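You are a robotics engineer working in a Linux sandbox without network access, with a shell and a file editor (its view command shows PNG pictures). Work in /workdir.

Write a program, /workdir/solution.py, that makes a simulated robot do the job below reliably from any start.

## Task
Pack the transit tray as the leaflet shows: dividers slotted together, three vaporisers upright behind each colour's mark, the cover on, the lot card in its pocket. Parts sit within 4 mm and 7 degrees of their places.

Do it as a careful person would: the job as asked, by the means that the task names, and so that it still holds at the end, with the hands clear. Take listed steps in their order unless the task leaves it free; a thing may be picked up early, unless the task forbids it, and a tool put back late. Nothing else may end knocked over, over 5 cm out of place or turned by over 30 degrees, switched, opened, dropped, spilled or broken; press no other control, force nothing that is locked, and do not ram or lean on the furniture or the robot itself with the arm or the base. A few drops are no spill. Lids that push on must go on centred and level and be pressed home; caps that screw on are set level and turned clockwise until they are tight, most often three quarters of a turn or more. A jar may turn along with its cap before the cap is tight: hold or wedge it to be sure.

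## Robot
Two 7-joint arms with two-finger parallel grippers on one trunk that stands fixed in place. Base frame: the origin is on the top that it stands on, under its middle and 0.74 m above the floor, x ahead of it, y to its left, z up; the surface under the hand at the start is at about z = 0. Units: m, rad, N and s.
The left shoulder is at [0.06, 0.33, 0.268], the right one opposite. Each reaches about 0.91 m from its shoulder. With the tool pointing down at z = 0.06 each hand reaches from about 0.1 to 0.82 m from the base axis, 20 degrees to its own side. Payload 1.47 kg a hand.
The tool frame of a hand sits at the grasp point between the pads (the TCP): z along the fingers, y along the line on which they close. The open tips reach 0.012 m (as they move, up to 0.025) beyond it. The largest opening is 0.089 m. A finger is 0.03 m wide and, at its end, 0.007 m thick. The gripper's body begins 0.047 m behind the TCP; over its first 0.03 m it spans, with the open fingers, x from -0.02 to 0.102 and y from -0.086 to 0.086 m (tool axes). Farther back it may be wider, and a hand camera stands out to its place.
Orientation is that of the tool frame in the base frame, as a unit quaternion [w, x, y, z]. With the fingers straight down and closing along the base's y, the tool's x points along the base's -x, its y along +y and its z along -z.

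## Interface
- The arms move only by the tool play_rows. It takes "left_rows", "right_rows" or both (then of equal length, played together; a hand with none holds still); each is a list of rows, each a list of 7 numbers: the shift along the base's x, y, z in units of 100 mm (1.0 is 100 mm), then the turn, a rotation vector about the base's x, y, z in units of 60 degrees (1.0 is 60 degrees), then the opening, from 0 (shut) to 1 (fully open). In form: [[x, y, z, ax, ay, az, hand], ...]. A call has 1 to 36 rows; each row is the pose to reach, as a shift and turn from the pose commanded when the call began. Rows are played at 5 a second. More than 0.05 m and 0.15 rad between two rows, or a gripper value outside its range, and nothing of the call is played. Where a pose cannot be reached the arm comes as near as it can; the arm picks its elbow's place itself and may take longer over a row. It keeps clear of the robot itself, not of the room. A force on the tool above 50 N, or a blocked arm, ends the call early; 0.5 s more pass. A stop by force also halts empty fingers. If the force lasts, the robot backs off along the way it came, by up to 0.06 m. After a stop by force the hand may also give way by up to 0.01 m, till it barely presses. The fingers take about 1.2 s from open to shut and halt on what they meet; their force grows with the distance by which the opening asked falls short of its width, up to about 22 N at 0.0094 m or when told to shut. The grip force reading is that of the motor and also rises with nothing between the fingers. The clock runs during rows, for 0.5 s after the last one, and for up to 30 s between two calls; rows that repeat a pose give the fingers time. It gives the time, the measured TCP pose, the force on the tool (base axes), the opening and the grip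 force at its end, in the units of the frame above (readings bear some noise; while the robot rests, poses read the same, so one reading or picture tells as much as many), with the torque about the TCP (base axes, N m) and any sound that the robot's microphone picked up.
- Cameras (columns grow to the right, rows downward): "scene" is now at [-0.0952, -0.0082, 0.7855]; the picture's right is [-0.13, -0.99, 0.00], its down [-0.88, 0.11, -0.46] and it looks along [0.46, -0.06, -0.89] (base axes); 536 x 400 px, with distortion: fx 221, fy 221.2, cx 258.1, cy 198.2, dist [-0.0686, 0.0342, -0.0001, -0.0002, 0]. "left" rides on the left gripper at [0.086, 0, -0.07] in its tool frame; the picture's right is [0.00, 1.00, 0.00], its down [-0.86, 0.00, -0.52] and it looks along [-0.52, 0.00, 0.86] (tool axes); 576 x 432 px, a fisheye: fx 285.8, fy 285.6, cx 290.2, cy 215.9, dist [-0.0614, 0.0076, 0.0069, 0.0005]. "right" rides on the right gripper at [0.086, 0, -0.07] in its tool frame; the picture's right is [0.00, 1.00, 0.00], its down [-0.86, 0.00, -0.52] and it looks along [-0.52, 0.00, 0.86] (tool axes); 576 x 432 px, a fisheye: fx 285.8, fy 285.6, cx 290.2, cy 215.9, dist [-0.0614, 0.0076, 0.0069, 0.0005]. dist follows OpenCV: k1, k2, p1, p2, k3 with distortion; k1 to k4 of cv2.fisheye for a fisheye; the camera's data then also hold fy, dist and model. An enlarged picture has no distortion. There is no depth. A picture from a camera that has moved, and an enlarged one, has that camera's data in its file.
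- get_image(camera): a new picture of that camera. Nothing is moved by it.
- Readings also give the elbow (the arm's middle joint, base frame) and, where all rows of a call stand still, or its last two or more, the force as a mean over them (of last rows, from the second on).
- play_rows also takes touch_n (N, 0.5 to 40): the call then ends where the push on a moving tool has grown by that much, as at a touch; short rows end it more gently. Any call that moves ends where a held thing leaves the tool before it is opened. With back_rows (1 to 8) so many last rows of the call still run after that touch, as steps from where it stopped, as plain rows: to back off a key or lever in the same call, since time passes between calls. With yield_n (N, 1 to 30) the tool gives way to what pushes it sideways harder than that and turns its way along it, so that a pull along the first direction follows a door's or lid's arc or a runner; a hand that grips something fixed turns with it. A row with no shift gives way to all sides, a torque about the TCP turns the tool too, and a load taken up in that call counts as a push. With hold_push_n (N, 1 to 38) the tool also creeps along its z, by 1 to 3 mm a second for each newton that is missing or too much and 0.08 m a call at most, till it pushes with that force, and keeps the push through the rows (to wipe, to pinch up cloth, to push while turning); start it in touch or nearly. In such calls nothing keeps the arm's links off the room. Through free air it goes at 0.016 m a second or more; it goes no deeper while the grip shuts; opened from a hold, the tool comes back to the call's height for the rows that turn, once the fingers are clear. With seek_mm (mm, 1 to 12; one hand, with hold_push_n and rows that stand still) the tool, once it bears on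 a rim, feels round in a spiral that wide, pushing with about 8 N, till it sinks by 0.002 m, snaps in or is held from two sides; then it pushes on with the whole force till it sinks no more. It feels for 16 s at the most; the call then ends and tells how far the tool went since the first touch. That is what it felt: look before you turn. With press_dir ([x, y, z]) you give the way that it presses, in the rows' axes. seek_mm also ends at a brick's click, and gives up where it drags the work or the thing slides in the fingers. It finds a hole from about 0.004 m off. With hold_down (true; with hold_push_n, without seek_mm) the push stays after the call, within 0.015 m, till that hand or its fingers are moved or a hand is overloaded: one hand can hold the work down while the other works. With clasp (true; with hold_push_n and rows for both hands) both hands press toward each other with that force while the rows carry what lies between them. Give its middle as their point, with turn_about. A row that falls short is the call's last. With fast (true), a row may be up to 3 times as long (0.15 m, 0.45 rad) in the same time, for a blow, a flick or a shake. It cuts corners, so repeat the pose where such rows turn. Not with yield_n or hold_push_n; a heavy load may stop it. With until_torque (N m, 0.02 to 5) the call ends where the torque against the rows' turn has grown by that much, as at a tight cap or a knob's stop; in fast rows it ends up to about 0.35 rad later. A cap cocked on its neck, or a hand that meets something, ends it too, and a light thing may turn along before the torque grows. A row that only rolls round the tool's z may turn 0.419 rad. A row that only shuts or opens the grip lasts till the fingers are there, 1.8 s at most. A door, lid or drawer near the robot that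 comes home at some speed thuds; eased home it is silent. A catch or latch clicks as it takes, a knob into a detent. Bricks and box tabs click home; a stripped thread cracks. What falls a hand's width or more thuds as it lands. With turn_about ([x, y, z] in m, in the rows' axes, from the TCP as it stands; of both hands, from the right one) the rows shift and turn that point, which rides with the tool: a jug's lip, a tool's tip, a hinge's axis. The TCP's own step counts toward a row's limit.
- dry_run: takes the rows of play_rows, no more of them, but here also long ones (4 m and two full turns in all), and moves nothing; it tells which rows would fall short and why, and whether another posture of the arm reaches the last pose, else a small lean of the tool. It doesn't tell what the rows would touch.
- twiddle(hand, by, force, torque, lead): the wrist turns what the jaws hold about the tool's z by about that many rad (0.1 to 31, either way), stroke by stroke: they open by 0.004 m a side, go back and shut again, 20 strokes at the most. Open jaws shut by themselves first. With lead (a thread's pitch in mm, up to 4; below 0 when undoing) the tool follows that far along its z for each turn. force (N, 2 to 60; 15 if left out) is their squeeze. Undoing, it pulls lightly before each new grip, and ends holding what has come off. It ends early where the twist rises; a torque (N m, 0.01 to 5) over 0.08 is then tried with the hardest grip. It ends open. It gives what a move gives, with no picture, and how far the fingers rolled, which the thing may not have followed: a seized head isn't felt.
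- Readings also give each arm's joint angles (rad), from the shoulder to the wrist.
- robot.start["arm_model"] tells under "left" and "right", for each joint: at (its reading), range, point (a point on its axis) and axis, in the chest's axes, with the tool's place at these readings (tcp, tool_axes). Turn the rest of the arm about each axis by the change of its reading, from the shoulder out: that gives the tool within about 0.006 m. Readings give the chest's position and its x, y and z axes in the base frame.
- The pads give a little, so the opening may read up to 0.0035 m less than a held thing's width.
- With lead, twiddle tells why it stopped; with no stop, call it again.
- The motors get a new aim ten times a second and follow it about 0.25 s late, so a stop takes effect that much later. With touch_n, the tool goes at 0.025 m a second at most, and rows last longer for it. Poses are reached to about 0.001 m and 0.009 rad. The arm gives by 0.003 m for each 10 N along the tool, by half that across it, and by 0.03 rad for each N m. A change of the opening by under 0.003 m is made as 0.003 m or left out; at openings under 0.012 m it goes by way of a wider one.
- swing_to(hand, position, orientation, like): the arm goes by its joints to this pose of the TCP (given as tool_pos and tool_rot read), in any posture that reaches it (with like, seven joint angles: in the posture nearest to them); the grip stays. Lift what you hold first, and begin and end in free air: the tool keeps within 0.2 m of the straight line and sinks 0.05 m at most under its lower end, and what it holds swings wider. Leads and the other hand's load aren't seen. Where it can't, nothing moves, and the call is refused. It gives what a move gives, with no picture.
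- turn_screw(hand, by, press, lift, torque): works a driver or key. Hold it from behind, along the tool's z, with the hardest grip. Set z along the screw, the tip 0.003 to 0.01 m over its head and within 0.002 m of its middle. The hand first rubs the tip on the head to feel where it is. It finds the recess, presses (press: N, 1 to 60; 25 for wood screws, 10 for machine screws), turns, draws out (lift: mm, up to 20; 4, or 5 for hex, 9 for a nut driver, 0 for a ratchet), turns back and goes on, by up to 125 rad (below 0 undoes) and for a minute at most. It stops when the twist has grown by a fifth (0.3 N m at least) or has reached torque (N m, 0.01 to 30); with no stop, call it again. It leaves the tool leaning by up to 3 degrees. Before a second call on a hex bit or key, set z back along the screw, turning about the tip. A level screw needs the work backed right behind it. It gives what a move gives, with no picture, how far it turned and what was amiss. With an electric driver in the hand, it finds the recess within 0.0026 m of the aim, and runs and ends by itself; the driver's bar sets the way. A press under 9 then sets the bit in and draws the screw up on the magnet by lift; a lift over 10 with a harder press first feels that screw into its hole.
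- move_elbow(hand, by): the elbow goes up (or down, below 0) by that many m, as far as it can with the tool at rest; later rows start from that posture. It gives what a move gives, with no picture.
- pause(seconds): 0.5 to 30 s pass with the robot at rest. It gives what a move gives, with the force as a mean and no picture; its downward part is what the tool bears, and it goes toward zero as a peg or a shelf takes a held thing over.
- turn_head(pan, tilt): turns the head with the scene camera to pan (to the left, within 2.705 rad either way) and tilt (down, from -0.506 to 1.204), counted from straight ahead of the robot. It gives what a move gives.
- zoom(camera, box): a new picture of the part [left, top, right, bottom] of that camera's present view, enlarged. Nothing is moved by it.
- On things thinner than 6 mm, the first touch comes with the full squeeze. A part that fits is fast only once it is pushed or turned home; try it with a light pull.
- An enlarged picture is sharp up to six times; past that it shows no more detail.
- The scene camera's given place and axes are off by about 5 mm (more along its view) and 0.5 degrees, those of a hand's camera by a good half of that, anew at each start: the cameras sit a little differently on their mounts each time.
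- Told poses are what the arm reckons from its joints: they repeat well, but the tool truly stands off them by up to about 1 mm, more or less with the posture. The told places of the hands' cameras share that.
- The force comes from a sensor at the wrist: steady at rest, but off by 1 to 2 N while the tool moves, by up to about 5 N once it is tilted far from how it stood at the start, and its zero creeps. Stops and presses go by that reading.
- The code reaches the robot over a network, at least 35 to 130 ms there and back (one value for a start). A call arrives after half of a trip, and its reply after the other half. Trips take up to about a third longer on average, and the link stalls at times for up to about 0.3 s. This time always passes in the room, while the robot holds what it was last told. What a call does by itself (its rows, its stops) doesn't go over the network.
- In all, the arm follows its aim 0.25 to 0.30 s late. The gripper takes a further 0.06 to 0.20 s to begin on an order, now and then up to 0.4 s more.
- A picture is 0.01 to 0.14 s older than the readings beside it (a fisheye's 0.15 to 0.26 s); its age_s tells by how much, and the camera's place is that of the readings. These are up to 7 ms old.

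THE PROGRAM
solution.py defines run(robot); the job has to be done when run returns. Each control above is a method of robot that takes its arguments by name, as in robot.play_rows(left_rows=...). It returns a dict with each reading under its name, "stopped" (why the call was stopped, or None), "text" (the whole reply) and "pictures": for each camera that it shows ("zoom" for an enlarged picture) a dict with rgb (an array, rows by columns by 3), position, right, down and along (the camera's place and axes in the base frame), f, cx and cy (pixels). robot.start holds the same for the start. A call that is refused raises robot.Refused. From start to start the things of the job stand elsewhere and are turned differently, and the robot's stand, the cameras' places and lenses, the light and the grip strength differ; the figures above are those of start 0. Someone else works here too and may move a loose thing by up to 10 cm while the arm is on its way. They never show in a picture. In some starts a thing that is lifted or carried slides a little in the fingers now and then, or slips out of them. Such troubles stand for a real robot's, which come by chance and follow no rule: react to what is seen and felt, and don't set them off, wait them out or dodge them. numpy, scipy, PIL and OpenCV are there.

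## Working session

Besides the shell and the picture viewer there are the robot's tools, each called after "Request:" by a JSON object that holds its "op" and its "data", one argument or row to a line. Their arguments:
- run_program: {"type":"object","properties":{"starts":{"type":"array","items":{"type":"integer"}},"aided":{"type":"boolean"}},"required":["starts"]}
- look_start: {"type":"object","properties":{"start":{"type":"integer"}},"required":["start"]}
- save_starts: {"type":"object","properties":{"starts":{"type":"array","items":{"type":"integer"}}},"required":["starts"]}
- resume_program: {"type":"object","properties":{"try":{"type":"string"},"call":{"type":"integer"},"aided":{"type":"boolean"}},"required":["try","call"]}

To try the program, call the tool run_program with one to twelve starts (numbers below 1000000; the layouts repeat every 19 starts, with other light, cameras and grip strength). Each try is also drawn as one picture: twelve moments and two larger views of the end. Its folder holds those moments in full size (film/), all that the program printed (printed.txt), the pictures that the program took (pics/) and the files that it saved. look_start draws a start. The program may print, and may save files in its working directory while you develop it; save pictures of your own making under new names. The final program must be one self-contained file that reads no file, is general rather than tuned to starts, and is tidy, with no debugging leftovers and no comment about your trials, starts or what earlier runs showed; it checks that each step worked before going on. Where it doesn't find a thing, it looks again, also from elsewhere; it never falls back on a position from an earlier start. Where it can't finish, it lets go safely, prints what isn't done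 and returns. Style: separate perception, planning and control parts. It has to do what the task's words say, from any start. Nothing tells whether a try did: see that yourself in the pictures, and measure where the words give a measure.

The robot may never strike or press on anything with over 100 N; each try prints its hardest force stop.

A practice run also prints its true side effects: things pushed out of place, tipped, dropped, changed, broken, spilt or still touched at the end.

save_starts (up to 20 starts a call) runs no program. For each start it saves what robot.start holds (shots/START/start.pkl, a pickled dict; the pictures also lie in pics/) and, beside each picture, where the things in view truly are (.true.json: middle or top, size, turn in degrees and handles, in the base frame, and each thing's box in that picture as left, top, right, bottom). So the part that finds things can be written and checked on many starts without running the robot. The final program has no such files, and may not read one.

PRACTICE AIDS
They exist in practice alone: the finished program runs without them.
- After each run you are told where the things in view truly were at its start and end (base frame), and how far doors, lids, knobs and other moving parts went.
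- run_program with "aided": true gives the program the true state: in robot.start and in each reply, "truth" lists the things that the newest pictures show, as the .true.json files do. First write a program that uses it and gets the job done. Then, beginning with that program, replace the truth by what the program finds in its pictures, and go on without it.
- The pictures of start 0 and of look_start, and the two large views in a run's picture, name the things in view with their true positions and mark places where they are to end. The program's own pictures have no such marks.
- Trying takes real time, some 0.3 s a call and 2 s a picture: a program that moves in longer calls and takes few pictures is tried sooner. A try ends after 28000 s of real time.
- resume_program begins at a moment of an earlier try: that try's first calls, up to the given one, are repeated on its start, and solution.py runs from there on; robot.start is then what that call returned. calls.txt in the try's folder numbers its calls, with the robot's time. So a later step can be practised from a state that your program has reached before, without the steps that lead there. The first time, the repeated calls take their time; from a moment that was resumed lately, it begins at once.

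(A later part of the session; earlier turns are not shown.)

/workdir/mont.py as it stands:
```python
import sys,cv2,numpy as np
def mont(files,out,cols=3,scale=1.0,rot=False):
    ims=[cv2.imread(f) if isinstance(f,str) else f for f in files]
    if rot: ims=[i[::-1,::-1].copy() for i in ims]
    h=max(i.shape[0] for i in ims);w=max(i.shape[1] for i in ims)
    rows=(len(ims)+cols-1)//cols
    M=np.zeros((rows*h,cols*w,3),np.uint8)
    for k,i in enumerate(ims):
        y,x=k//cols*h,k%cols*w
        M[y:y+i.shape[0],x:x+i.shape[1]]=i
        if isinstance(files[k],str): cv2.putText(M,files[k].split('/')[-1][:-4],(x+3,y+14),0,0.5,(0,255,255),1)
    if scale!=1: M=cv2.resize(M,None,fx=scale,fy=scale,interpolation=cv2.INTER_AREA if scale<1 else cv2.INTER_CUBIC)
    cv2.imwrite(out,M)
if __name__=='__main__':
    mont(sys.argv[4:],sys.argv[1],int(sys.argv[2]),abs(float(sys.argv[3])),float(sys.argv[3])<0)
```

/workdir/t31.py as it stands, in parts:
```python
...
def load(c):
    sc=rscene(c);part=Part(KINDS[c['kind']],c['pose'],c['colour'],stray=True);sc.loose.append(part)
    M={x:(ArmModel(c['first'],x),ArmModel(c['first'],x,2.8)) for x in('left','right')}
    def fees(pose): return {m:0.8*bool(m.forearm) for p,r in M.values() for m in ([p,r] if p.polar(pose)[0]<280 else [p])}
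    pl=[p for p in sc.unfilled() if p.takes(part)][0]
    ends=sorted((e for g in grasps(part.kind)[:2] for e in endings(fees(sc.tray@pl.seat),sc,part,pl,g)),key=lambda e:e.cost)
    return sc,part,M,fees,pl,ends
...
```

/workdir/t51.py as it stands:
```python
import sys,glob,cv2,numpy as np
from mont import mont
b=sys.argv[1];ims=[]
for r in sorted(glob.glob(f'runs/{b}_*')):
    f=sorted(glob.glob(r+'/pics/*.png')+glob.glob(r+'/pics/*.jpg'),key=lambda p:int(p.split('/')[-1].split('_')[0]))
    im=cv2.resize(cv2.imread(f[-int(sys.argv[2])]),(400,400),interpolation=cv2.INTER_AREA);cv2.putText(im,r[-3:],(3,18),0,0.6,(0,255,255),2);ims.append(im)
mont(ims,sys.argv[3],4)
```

```bash
cd /workdir && python3 t51.py 047 1 v/m2.jpg; ls runs/047_start221/pics | grep png | tr '\n' ' '; grep -n "7[5-9][0-9]\.\|8[0-3][0-9]\." runs/047_start221/calls.txt | head -80 | cut -c1-120 | awk 'NR%6==0'
```

```text
000_left.png 000_right.png 000_scene.png 009_right.png 012_right.png 016_right.png 019_right.png 026_left.png 029_left.png 033_left.png 036_left.png 044_zoom.png 051_zoom.png 058_zoom.png 065_zoom.png 076_zoom.png 083_zoom.png 090_zoom.png 097_zoom.png 107_zoom.png 115_zoom.png 120_zoom.png 137_zoom.png 146_zoom.png 154_zoom.png 159_zoom.png 175_zoom.png 184_zoom.png 192_zoom.png 196_zoom.png 212_zoom.png 220_zoom.png 230_right.png 233_right.png 237_right.png 240_right.png 245_left.png 248_left.png 252_left.png 255_left.png 263_zoom.png 268_left.png 271_left.png 274_left.png 278_left.png 283_right.png 286_right.png 289_right.png 292_right.png 299_zoom.png 305_zoom.png 311_zoom.png 318_zoom.png 336_left.png 339_left.png 343_left.png 346_left.png 351_right.png 354_right.png 357_right.png 360_right.png 367_zoom.png 373_zoom.png 379_zoom.png 386_zoom.png 408_zoom.png 412_zoom.png 416_zoom.png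 431_zoom.png 435_zoom.png 450_zoom.png 458_zoom.png 466_zoom.png 470_zoom.png 484_zoom.png 493_zoom.png 500_zoom.png 506_zoom.png 516_zoom.png 523_zoom.png 529_zoom.png 538_zoom.png 545_zoom.png 551_zoom.png 559_zoom.png 567_zoom.png 573_zoom.png 581_zoom.png 590_left.png 594_left.png 597_left.png 600_left.png 605_right.png 608_right.png 611_right.png 614_right.png 622_zoom.png 628_zoom.png 634_zoom.png 640_zoom.png 662_zoom.png 666_zoom.png 670_zoom.png 684_zoom.png 691_zoom.png 699_zoom.png 706_zoom.png 712_zoom.png 720_zoom.png 728_zoom.png 734_zoom.png 742_zoom.png 749_zoom.png 755_zoom.png 764_zoom.png 771_zoom.png 777_zoom.png 785_zoom.png 792_zoom.png 799_zoom.png 807_zoom.png 814_zoom.png 820_zoom.png 828_zoom.png 835_zoom.png 842_zoom.png 851_zoom.png 858_zoom.png 868_zoom.png 877_zoom.png 883_left.png 886_left.png 889_left.png 892_left.png 897_right.png 900_right.png 903_right.png 906_right.png 912_zoom.png 918_zoom.png 924_zoom.png 930_zoom.png 948_zoom.png 968_zoom.png 439:439 760.0 s dry_run
445:445 766.2 s play_rows
451:451 776.1 s zoom
457:457 790.4 s zoom
463:463 804.6 s dry_run
469:469 813.1 s play_rows
475:475 830.1 s play_rows
```

View /workdir/v/m2.jpg

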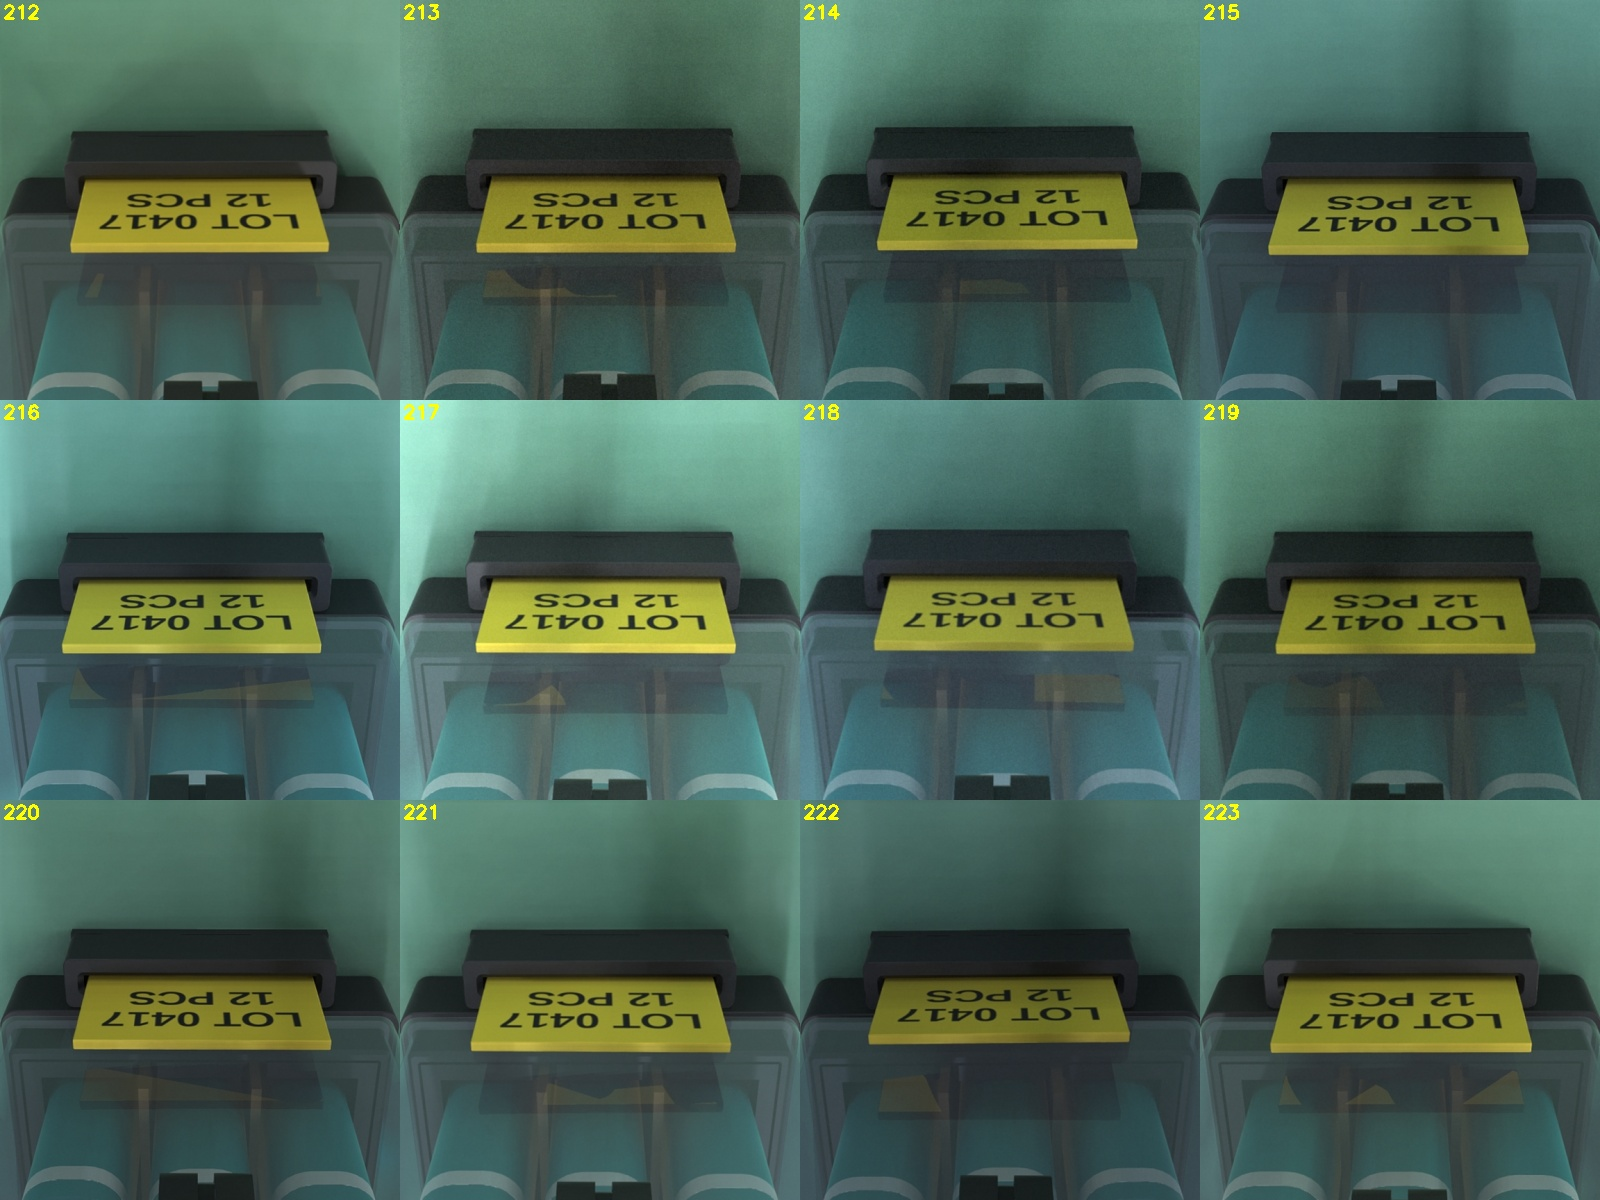

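```bash
cd /workdir && python3 mont.py v/m3.jpg 3 0.8 runs/047_start212/pics/211_zoom.png runs/047_start212/pics/228_zoom.png runs/047_start212/pics/233_zoom.png runs/047_start221/pics/484_zoom.png runs/047_start221/pics/500_zoom.png runs/047_start221/pics/506_zoom.png
```

```text
(no output)
```

View /workdir/v/m3.jpg

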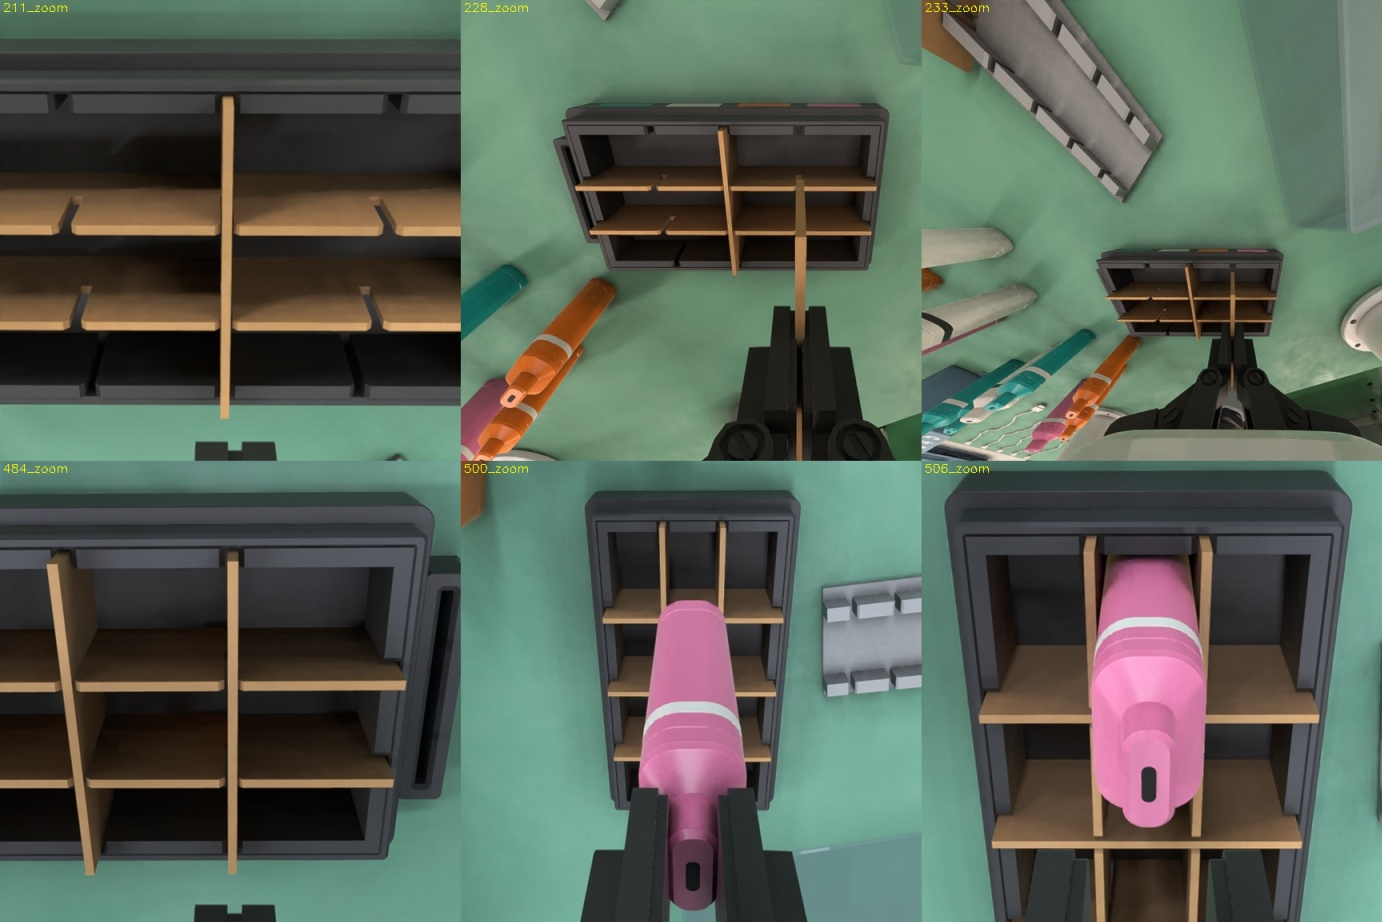

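```bash
cd /workdir && python3 mont.py v/m3.jpg 3 0.8 runs/047_start212/pics/284_zoom.png runs/047_start212/pics/302_zoom.png runs/047_start212/pics/552_zoom.png; cmp solution.py runs/047_start212/solution.py && echo same; grep -n "^#\|  # " solution.py | head -120
```

```text
same
20:# =============================================================================
21:# Geometry
22:# =============================================================================
137:# =============================================================================
138:# The things of the job and the hand
139:# =============================================================================
141:PITCH_X, PITCH_Y = 42.6, 28.6           # of the tray's cells
142:FLOOR, LEDGE, RIM = 3.5, 23.4, 37.8     # heights of the tray
143:GROOVE_TOP = 35.0                       # where the grooves' mouths narrow to their width
148:FINGERTIP = 24.7                        # beyond the TCP, at narrow openings
150:POINT_DOWN = turn(x=np.pi)              # tool z down, hand camera towards +x
255:        for out, z, outside in ((7.0, RIM, 1), (8.1, RIM - 1.1, -1)):      # the rim's chamfer
300:    shape.ring(4.05, 1.45, 1.44, 109.3, up, 0.6)        # the slot in the mouthpiece
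304:    for z in (71.7, 77.0):                              # the band
328:    for x, z in ((POCKET_X - 1.7, POCKET_TOP - 2.0), (POCKET_X + 2.8, POCKET_TOP)):      # the slit
343:    shape.ring(28.0, 8.0, 6.2, 119.2, np.pi / 2, 3.0)   # the handle
350:# half: half the size along x and y; grip_z: the height of the fingertips on
351:# the part; width: its thickness there.
364:BOARDS = [block((0, 150), y, (0, 300)).at(shift(x) @ turn(y=0.52))      # lean back; from the rack's far end
409:# =============================================================================
410:# Perception: pictures
411:# =============================================================================
525:# =============================================================================
526:# Perception: finding things roughly, by colour
527:# =============================================================================
530:NEARBY = 560.0      # how far from the tray its parts are sought
657:# =============================================================================
658:# Perception: placing things exactly, by their edges
659:# =============================================================================
899:# =============================================================================
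900:# Perception: parts that have fallen and lie anyhow
901:# =============================================================================
903:Setting = namedtuple("Setting", "known alike")      # blocks: of all known things, of those of one colour
1061:    if in_hand:         # it can't have turned end over end
1081:# =============================================================================
1082:# Planning: what is where, and what is to go where
1083:# =============================================================================
1085:CARD_LEAN = np.radians(14.0)    # keeps the hand off the cover while the card goes in
1094:    slot: int = None            # in the rack
1095:    stray: bool = False         # it has fallen, or stands anyhow
1117:    tried: bool = False         # a part has been brought to it
1143:        short_by = SHORT.height - SHORT.grip_z + 2.0    # the fingers don't fit between the long ones
1166:        self.doubted = []       # poses at which a closer look did not bear a part out
1167:        self.fumbled = []       # poses of the tool at which a grasp went wrong
1232:# =============================================================================
1233:# Planning: the arms' reach, grasps and paths
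1234:# =============================================================================
1236:CARRY_Z = 135.0         # of a carried part's underside
1237:CLEAR_Z = 140.0 + FINGERTIP     # of the TCP when the fingers pass over everything
1238:TRAVEL_Z = 300.0        # of the TCP when the arm swings
1239:SLANT = {LONG.name: 0.07, SHORT.name: 0.11}     # at which a divider enters its grooves
1240:PILLARS = ((60.0, 330.0, 50.0), (60.0, -330.0, 50.0), (0.0, 0.0, 45.0))     # x, y, radius
1242:Grasp = namedtuple("Grasp", "cost width pose")      # the tool's pose in the part's frame
1243:Route = namedtuple("Route", "cost model part grasp release")    # released in the tray's frame
1468:# =============================================================================
1469:# Planning: taking up a fallen part and passing it from hand to hand
1470:# =============================================================================
1472:PASS_Z = 330.0          # of the TCP when a part is passed on
1474:SLACK = 10.0            # by which the fingers stand open round such a part
1475:ELBOW_ROOM = 90.0       # a vaporiser within this of such a part may be set aside
1477:Lift = namedtuple("Lift", "cost model grasp tool gape")     # gape: the opening at which the fingers meet the part
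1594:        edge = moved(lean, np.linspace((deep, -wide, 0), (deep, wide, 0), 9))       # that leads
1712:# =============================================================================
1713:# Control: one arm
1714:# =============================================================================
1844:        self.grip(width - 2.2 if width > 40.0 else 0.0)     # gently on the edges of a plate
1856:            if self.reply["stopped"]:       # the tips come forward as they shut
1883:# =============================================================================
1884:# Control: the job
1885:# =============================================================================
1890:ELSEWHERE = ((0, 0, 0.0), (0, 0, 0.0), (25, 45, 0.35), (-10, -45, -0.35))    # x, y and yaw of later surveys
1892:ATTEMPTS = 12                   # for each part
1898:# By which the tries to put a part in are offset; None goes a step on, the way that it was pushed as it caught.
1902:Load = namedtuple("Load", "arm grasp rest")     # rest: the pose in which the part can be set down again
1908:        self.troubles = (Setback, robot.Refused, ValueError)    # the last from a fit with nothing to go on
1913:    # ---- Taking turns and looking round
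2006:    # ---- Picking up what stands
2059:        self.scene.doubted.append(part.pose)        # till the grip proves it right
2071:    # ---- Picking up what has fallen
2216:    # ---- Putting in
2381:    # ---- The job, step by step
```

View /workdir/v/m3.jpg

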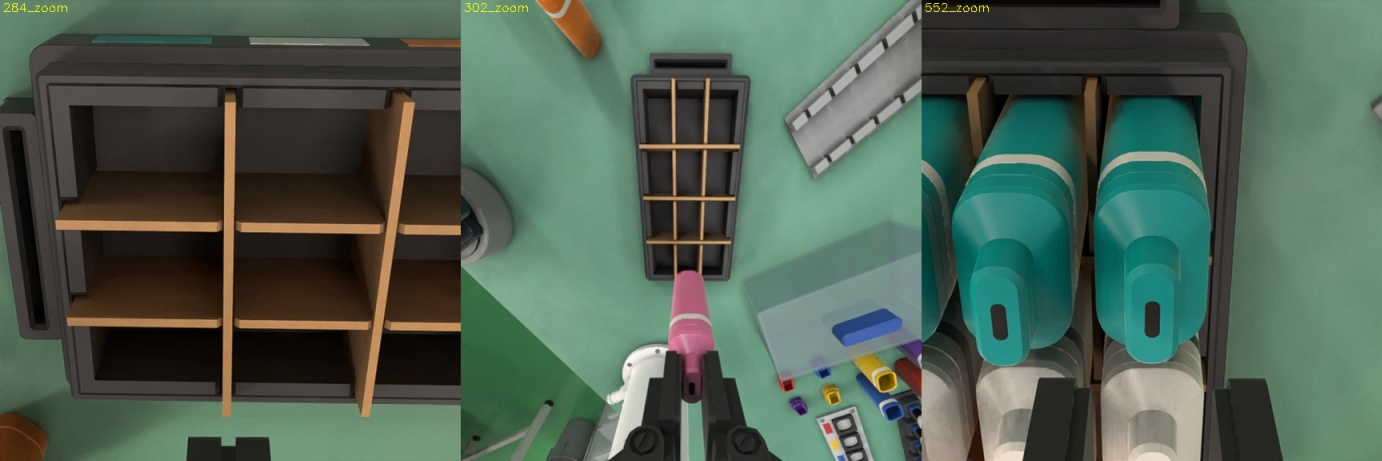

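```bash
cd /workdir && cat > t52.py <<'E'
import numpy as np
# tray x y turn | L | S | card | vaporisers, as reported at the end of batch 047 (mm, degrees)
D={212:"242 -111 59|226 -110 -121,250 -124 -121|260 -80 -30|290 -27 149|182 -156 -121,206 -171 -121,232 -186 59,228 -135 -121,253 -149 60,203 -121 59,274 -113 -121,226 -84 -120,250 -98 -120,246 -48 -121,296 -76 -121",
213:"230 -47 -93|245 -41 -93,216 -39 -93|231 -40 -3,233 3 -3,228 -82 -3|225 -143 -3|263 22 87,233 23 -93,206 25 -93,232 -20 -93,204 -18 87,261 -21 -94,202 -61 -94,258 -64 -93,230 -62 -93",
214:"233 -59 -76|245 -49 -76,217 -56 -76|231 -53 -166,221 -11 -166,241 -94 -166|255 -153 14|244 16 -76,217 8 -76,189 2 -76,198 -38 -76,255 -25 -76,227 -33 -76,265 -67 -76,237 -74 -76,209 -80 -76",
215:"261 -266 -92|275 -260 -92,247 -259 -92|261 -259 -2,262 -216 -2,260 -302 178|257 -362 -2|236 -193 -92,293 -195 -92,264 -194 -92,291 -237 -92,232 -236 -92,263 -237 -92,231 -280 -92,260 -280 -92,288 -281 -92",
216:"268 -49 -87|282 -41 -87,253 -43 -87|267 -43 3,265 0 3,270 -85 3|274 -146 3|292 22 -87,264 22 -86,235 20 -87,266 -23 -87,295 -21 -87,237 -23 -87,239 -65 -87,297 -63 -87,269 -64 -87",
217:"250 -64 -75|262 -53 -75,235 -61 -75|248 -57 15,238 -16 15,259 -99 -165|274 -158 15|205 -4 -75,231 5 -75,260 12 -75,271 -30 -75,215 -45 -75,244 -37 -76,282 -71 -75,227 -85 -75,255 -78 -76",
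218:"225 -85 -99|240 -81 -99,211 -76 -99|226 -78 -9,232 -36 -9,219 -120 -9|208 -180 -9|265 -20 -99,236 -15 -99,209 -11 -99,230 -58 -99,201 -52 -99,258 -63 -100,193 -94 81,251 -103 -99,223 -98 -99",
219:"279 -70 -80|292 -60 -80,264 -65 -80|277 -63 10,270 -21 10,285 -105 10|295 -165 10|295 4 -80,266 1 -80,238 -5 100,303 -37 -80,274 -43 -80,246 -48 -80,310 -79 -80,253 -89 -80,282 -84 -80",
220:"280 -107 -98|294 -102 -98,267 -98 -98|281 -100 172,286 -58 173,275 -142 173|267 -202 -8|289 -37 -98,317 -41 -98,262 -33 -98,312 -82 -97,284 -80 -97,256 -75 -97,249 -117 -97,278 -121 -98,306 -126 -98",
221:"287 -26 -97|302 -21 -97,273 -17 -97|287 -19 -7,283 -62 -7|275 -122 -7|323 42 -97,295 43 -97,267 47 -97,318 -1 83,291 1 -97,262 5 -97,257 -38 -97,285 -41 -97,313 -44 -97,251 -79 -97",
222:"240 -252 -87|254 -244 -87,226 -245 -87|240 -244 3,238 -202 3,242 -287 3|245 -349 3|266 -179 -87,208 -181 -87,237 -180 -87,267 -221 -88,239 -224 -88,211 -224 -87,213 -266 -87,270 -265 -87,241 -266 -88",
223:"244 -287 -67|254 -275 -67,228 -285 -67|242 -280 23,225 -241 23,258 -319 -158|281 -375 23|191 -233 113,217 -221 -67,243 -211 113,260 -249 -67,207 -272 -67,233 -260 -67,276 -289 -67,223 -311 -67,249 -301 -67"}
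import solution as S
print("pocket",S.POCKET_X)
seats=[[(0,14.3),(0,-14.3)],[(x,0) for x in(-42.6,0,42.6)],[(S.POCKET_X,0)],[(x*42.6,y*28.6) for x in(-1.5,-.5,.5,1.5) for y in(-1,0,1)]]
for s,t in D.items():
    g=[np.array([[float(v) for v in p.split()] for p in q.split(',')]) for q in t.split('|')]
    x,y,a=g[0][0];r=np.radians(a);R=np.array([[np.cos(r),-np.sin(r)],[np.sin(r),np.cos(r)]])
    d=an=0
    for k,P in enumerate(g[1:]):
        loc=(P[:,:2]-(x,y))@R+(7.0,0)
        d=max(d,np.linalg.norm(loc[:,None]-np.array(seats[k])[None],axis=2).min(1).max())
        an=max(an,np.abs((P[:,2]-a-(90 if k in(1,2) else 0)+90)%180-90).max())
    print(s,"worst %.1f mm %.0f deg"%(d,an))
E
python3 t52.py; rm -rf __pycache__; ls runs/047_start216/pics | grep png | tail -24 | tr '\n' ' '
python3 mont.py v/m4.jpg 4 0.6 runs/047_start221/pics/{877_zoom,897_right,900_right,912_zoom,918_zoom,230_right,351_right,605_right}.png
```

```text
pocket 103.5
212 worst 2.1 mm 1 deg
213 worst 1.8 mm 1 deg
214 worst 2.1 mm 0 deg
215 worst 1.8 mm 0 deg
216 worst 2.3 mm 1 deg
217 worst 1.5 mm 1 deg
218 worst 1.9 mm 1 deg
219 worst 1.4 mm 0 deg
220 worst 1.2 mm 1 deg
221 worst 1.5 mm 0 deg
222 worst 2.0 mm 1 deg
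223 worst 1.1 mm 1 deg
622_zoom.png 628_zoom.png 634_zoom.png 656_zoom.png 660_zoom.png 664_zoom.png 678_zoom.png 684_zoom.png 691_zoom.png 699_zoom.png 709_right.png 712_right.png 715_right.png 718_right.png 723_left.png 726_left.png 729_left.png 732_left.png 741_zoom.png 748_zoom.png 758_zoom.png 767_zoom.png 775_zoom.png 795_zoom.png 
```

View /workdir/v/m4.jpg

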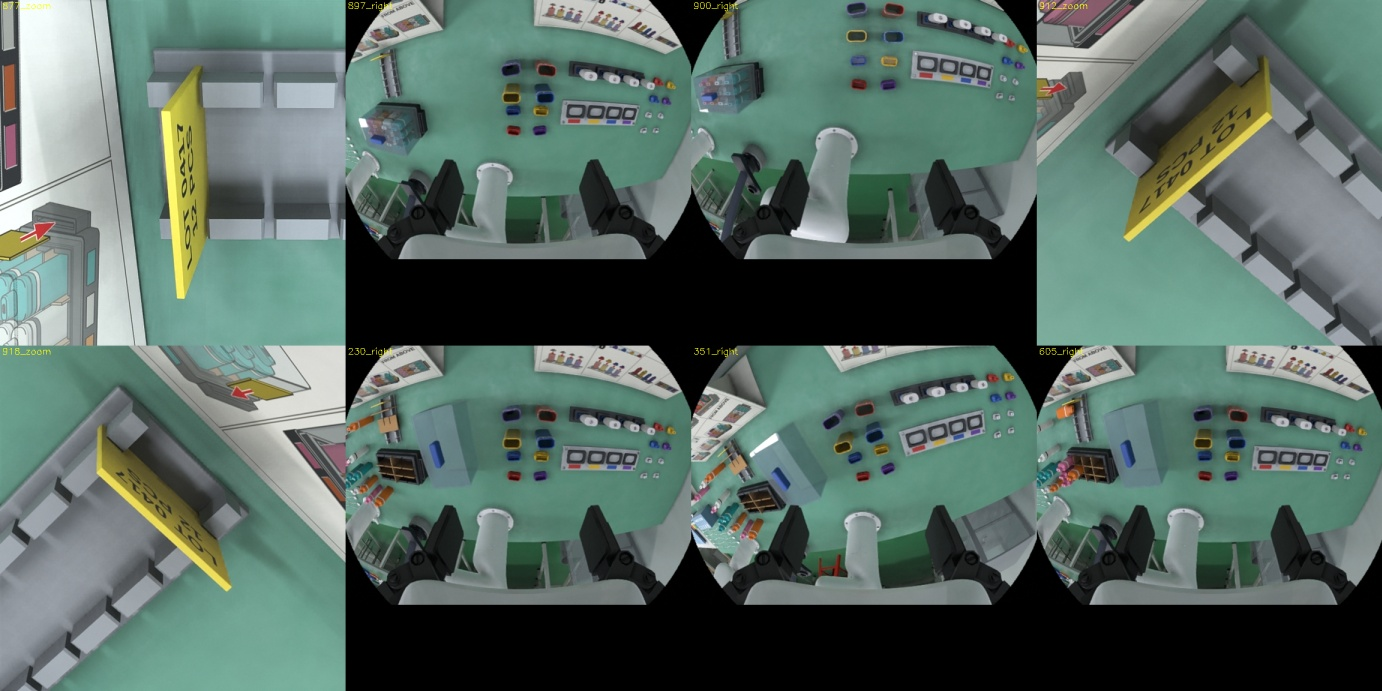

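```bash
cd /workdir && python3 mont.py v/m4.jpg 4 0.6 runs/047_start216/pics/{009_right,699_zoom,709_right,741_zoom}.png; cmp solution.py runs/047_start223/solution.py && echo "solution.py is the tried one"; sed -n 1,18p solution.py; tail -42 solution.py
```

```text
solution.py is the tried one
"""Packs the transit tray: dividers, vaporisers, cover and lot card.

Lengths are in millimetres and angles in radians; poses are 4 x 4 matrices in
the robot's base frame. The frame of a part sits in the middle of its
underside, with x along its long side and z up. The frame of the tray has x
towards the card pocket; its colour marks are on the -y wall.
"""
import copy
import itertools
from collections import namedtuple
from dataclasses import dataclass

import cv2
import numpy as np
from scipy.ndimage import map_coordinates
from scipy.optimize import least_squares
from scipy.spatial.transform import Rotation


    # ---- The job, step by step

    def free_hands(self):
        """Puts back what is held and lifts the hands over the things."""
        if self.load and self.load.arm.width > self.load.grasp.width - 1.0:
            self.put_back()
        self.load = None
        for arm in self.arms.values():
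            arm.retreat(SURVEY_Z)

    def persist(self, what, step, surveyed=True):
        """Carries out a step; after a setback it looks the bench over and tries again."""
        for attempt in range(ATTEMPTS):
            try:
                if not surveyed:
                    self.free_hands()
                    self.survey(attempt)
                step()
                return True
            except self.troubles as setback:
                print(f"{what}: {setback}")
                surveyed = False
        return False

    def fill(self):
        while self.scene.unfilled() and self.persist(self.scene.due()[0], self.transfer):
            pass

    def work(self):
        if self.persist("tray", self.read_tray, surveyed=False):
            self.fill()
        try:
            self.free_hands()
        except self.troubles as setback:
            print(setback)
        if self.scene.unfilled() or not self.scene.places:
            print("not done:", ", ".join(map(str, self.scene.unfilled())) or "nothing is packed")


def run(robot):
    Packer(robot).work()
[ WARN:0@0.005] global loadsave.cpp:275 findDecoder imread_('runs/047_start216/pics/009_right.png'): can't open/read file: check file path/integrity
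Traceback (most recent call last):
  File "/workdir/mont.py", line 15, in <module>
    mont(sys.argv[4:],sys.argv[1],int(sys.argv[2]),abs(float(sys.argv[3])),float(sys.argv[3])<0)
    ~~~~^^^^^^^^^^^^^^^^^^^^^^^^^^^^^^^^^^^^^^^^^^^^^^^^^^^^^^^^^^^^^^^^^^^^^^^^^^^^^^^^^^^^^^^^
  File "/workdir/mont.py", line 5, in mont
    h=max(i.shape[0] for i in ims);w=max(i.shape[1] for i in ims)
  File "/workdir/mont.py", line 5, in <genexpr>
    h=max(i.shape[0] for i in ims);w=max(i.shape[1] for i in ims)
          ^^^^^^^
AttributeError: 'NoneType' object has no attribute 'shape'
```

View /workdir/v/m4.jpg

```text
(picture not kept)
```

```bash
cd /workdir && python3 mont.py v/m5.jpg 3 0.7 runs/047_start216/pics/{699_zoom,709_right,741_zoom}.png && python3 - <<'E'
import json
for n in ('699_zoom','741_zoom'):
    d=json.load(open(f'/workdir/runs/047_start216/pics/{n}.json'));print(n,{k:d[k] for k in d if k in('position','along')})
E
```

```text
699_zoom {'position': [0.3604, -0.2526, 0.2965], 'along': [-0.5192, -0.0015, -0.8547]}
741_zoom {'position': [0.3875, -0.3229, 0.2966], 'along': [-0.5169, -0.0001, -0.8561]}
```

View /workdir/v/m5.jpg

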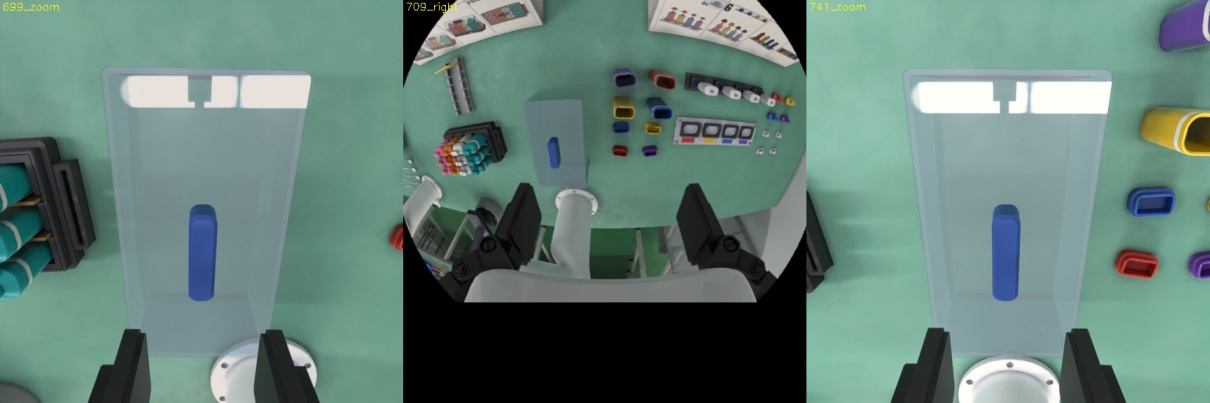

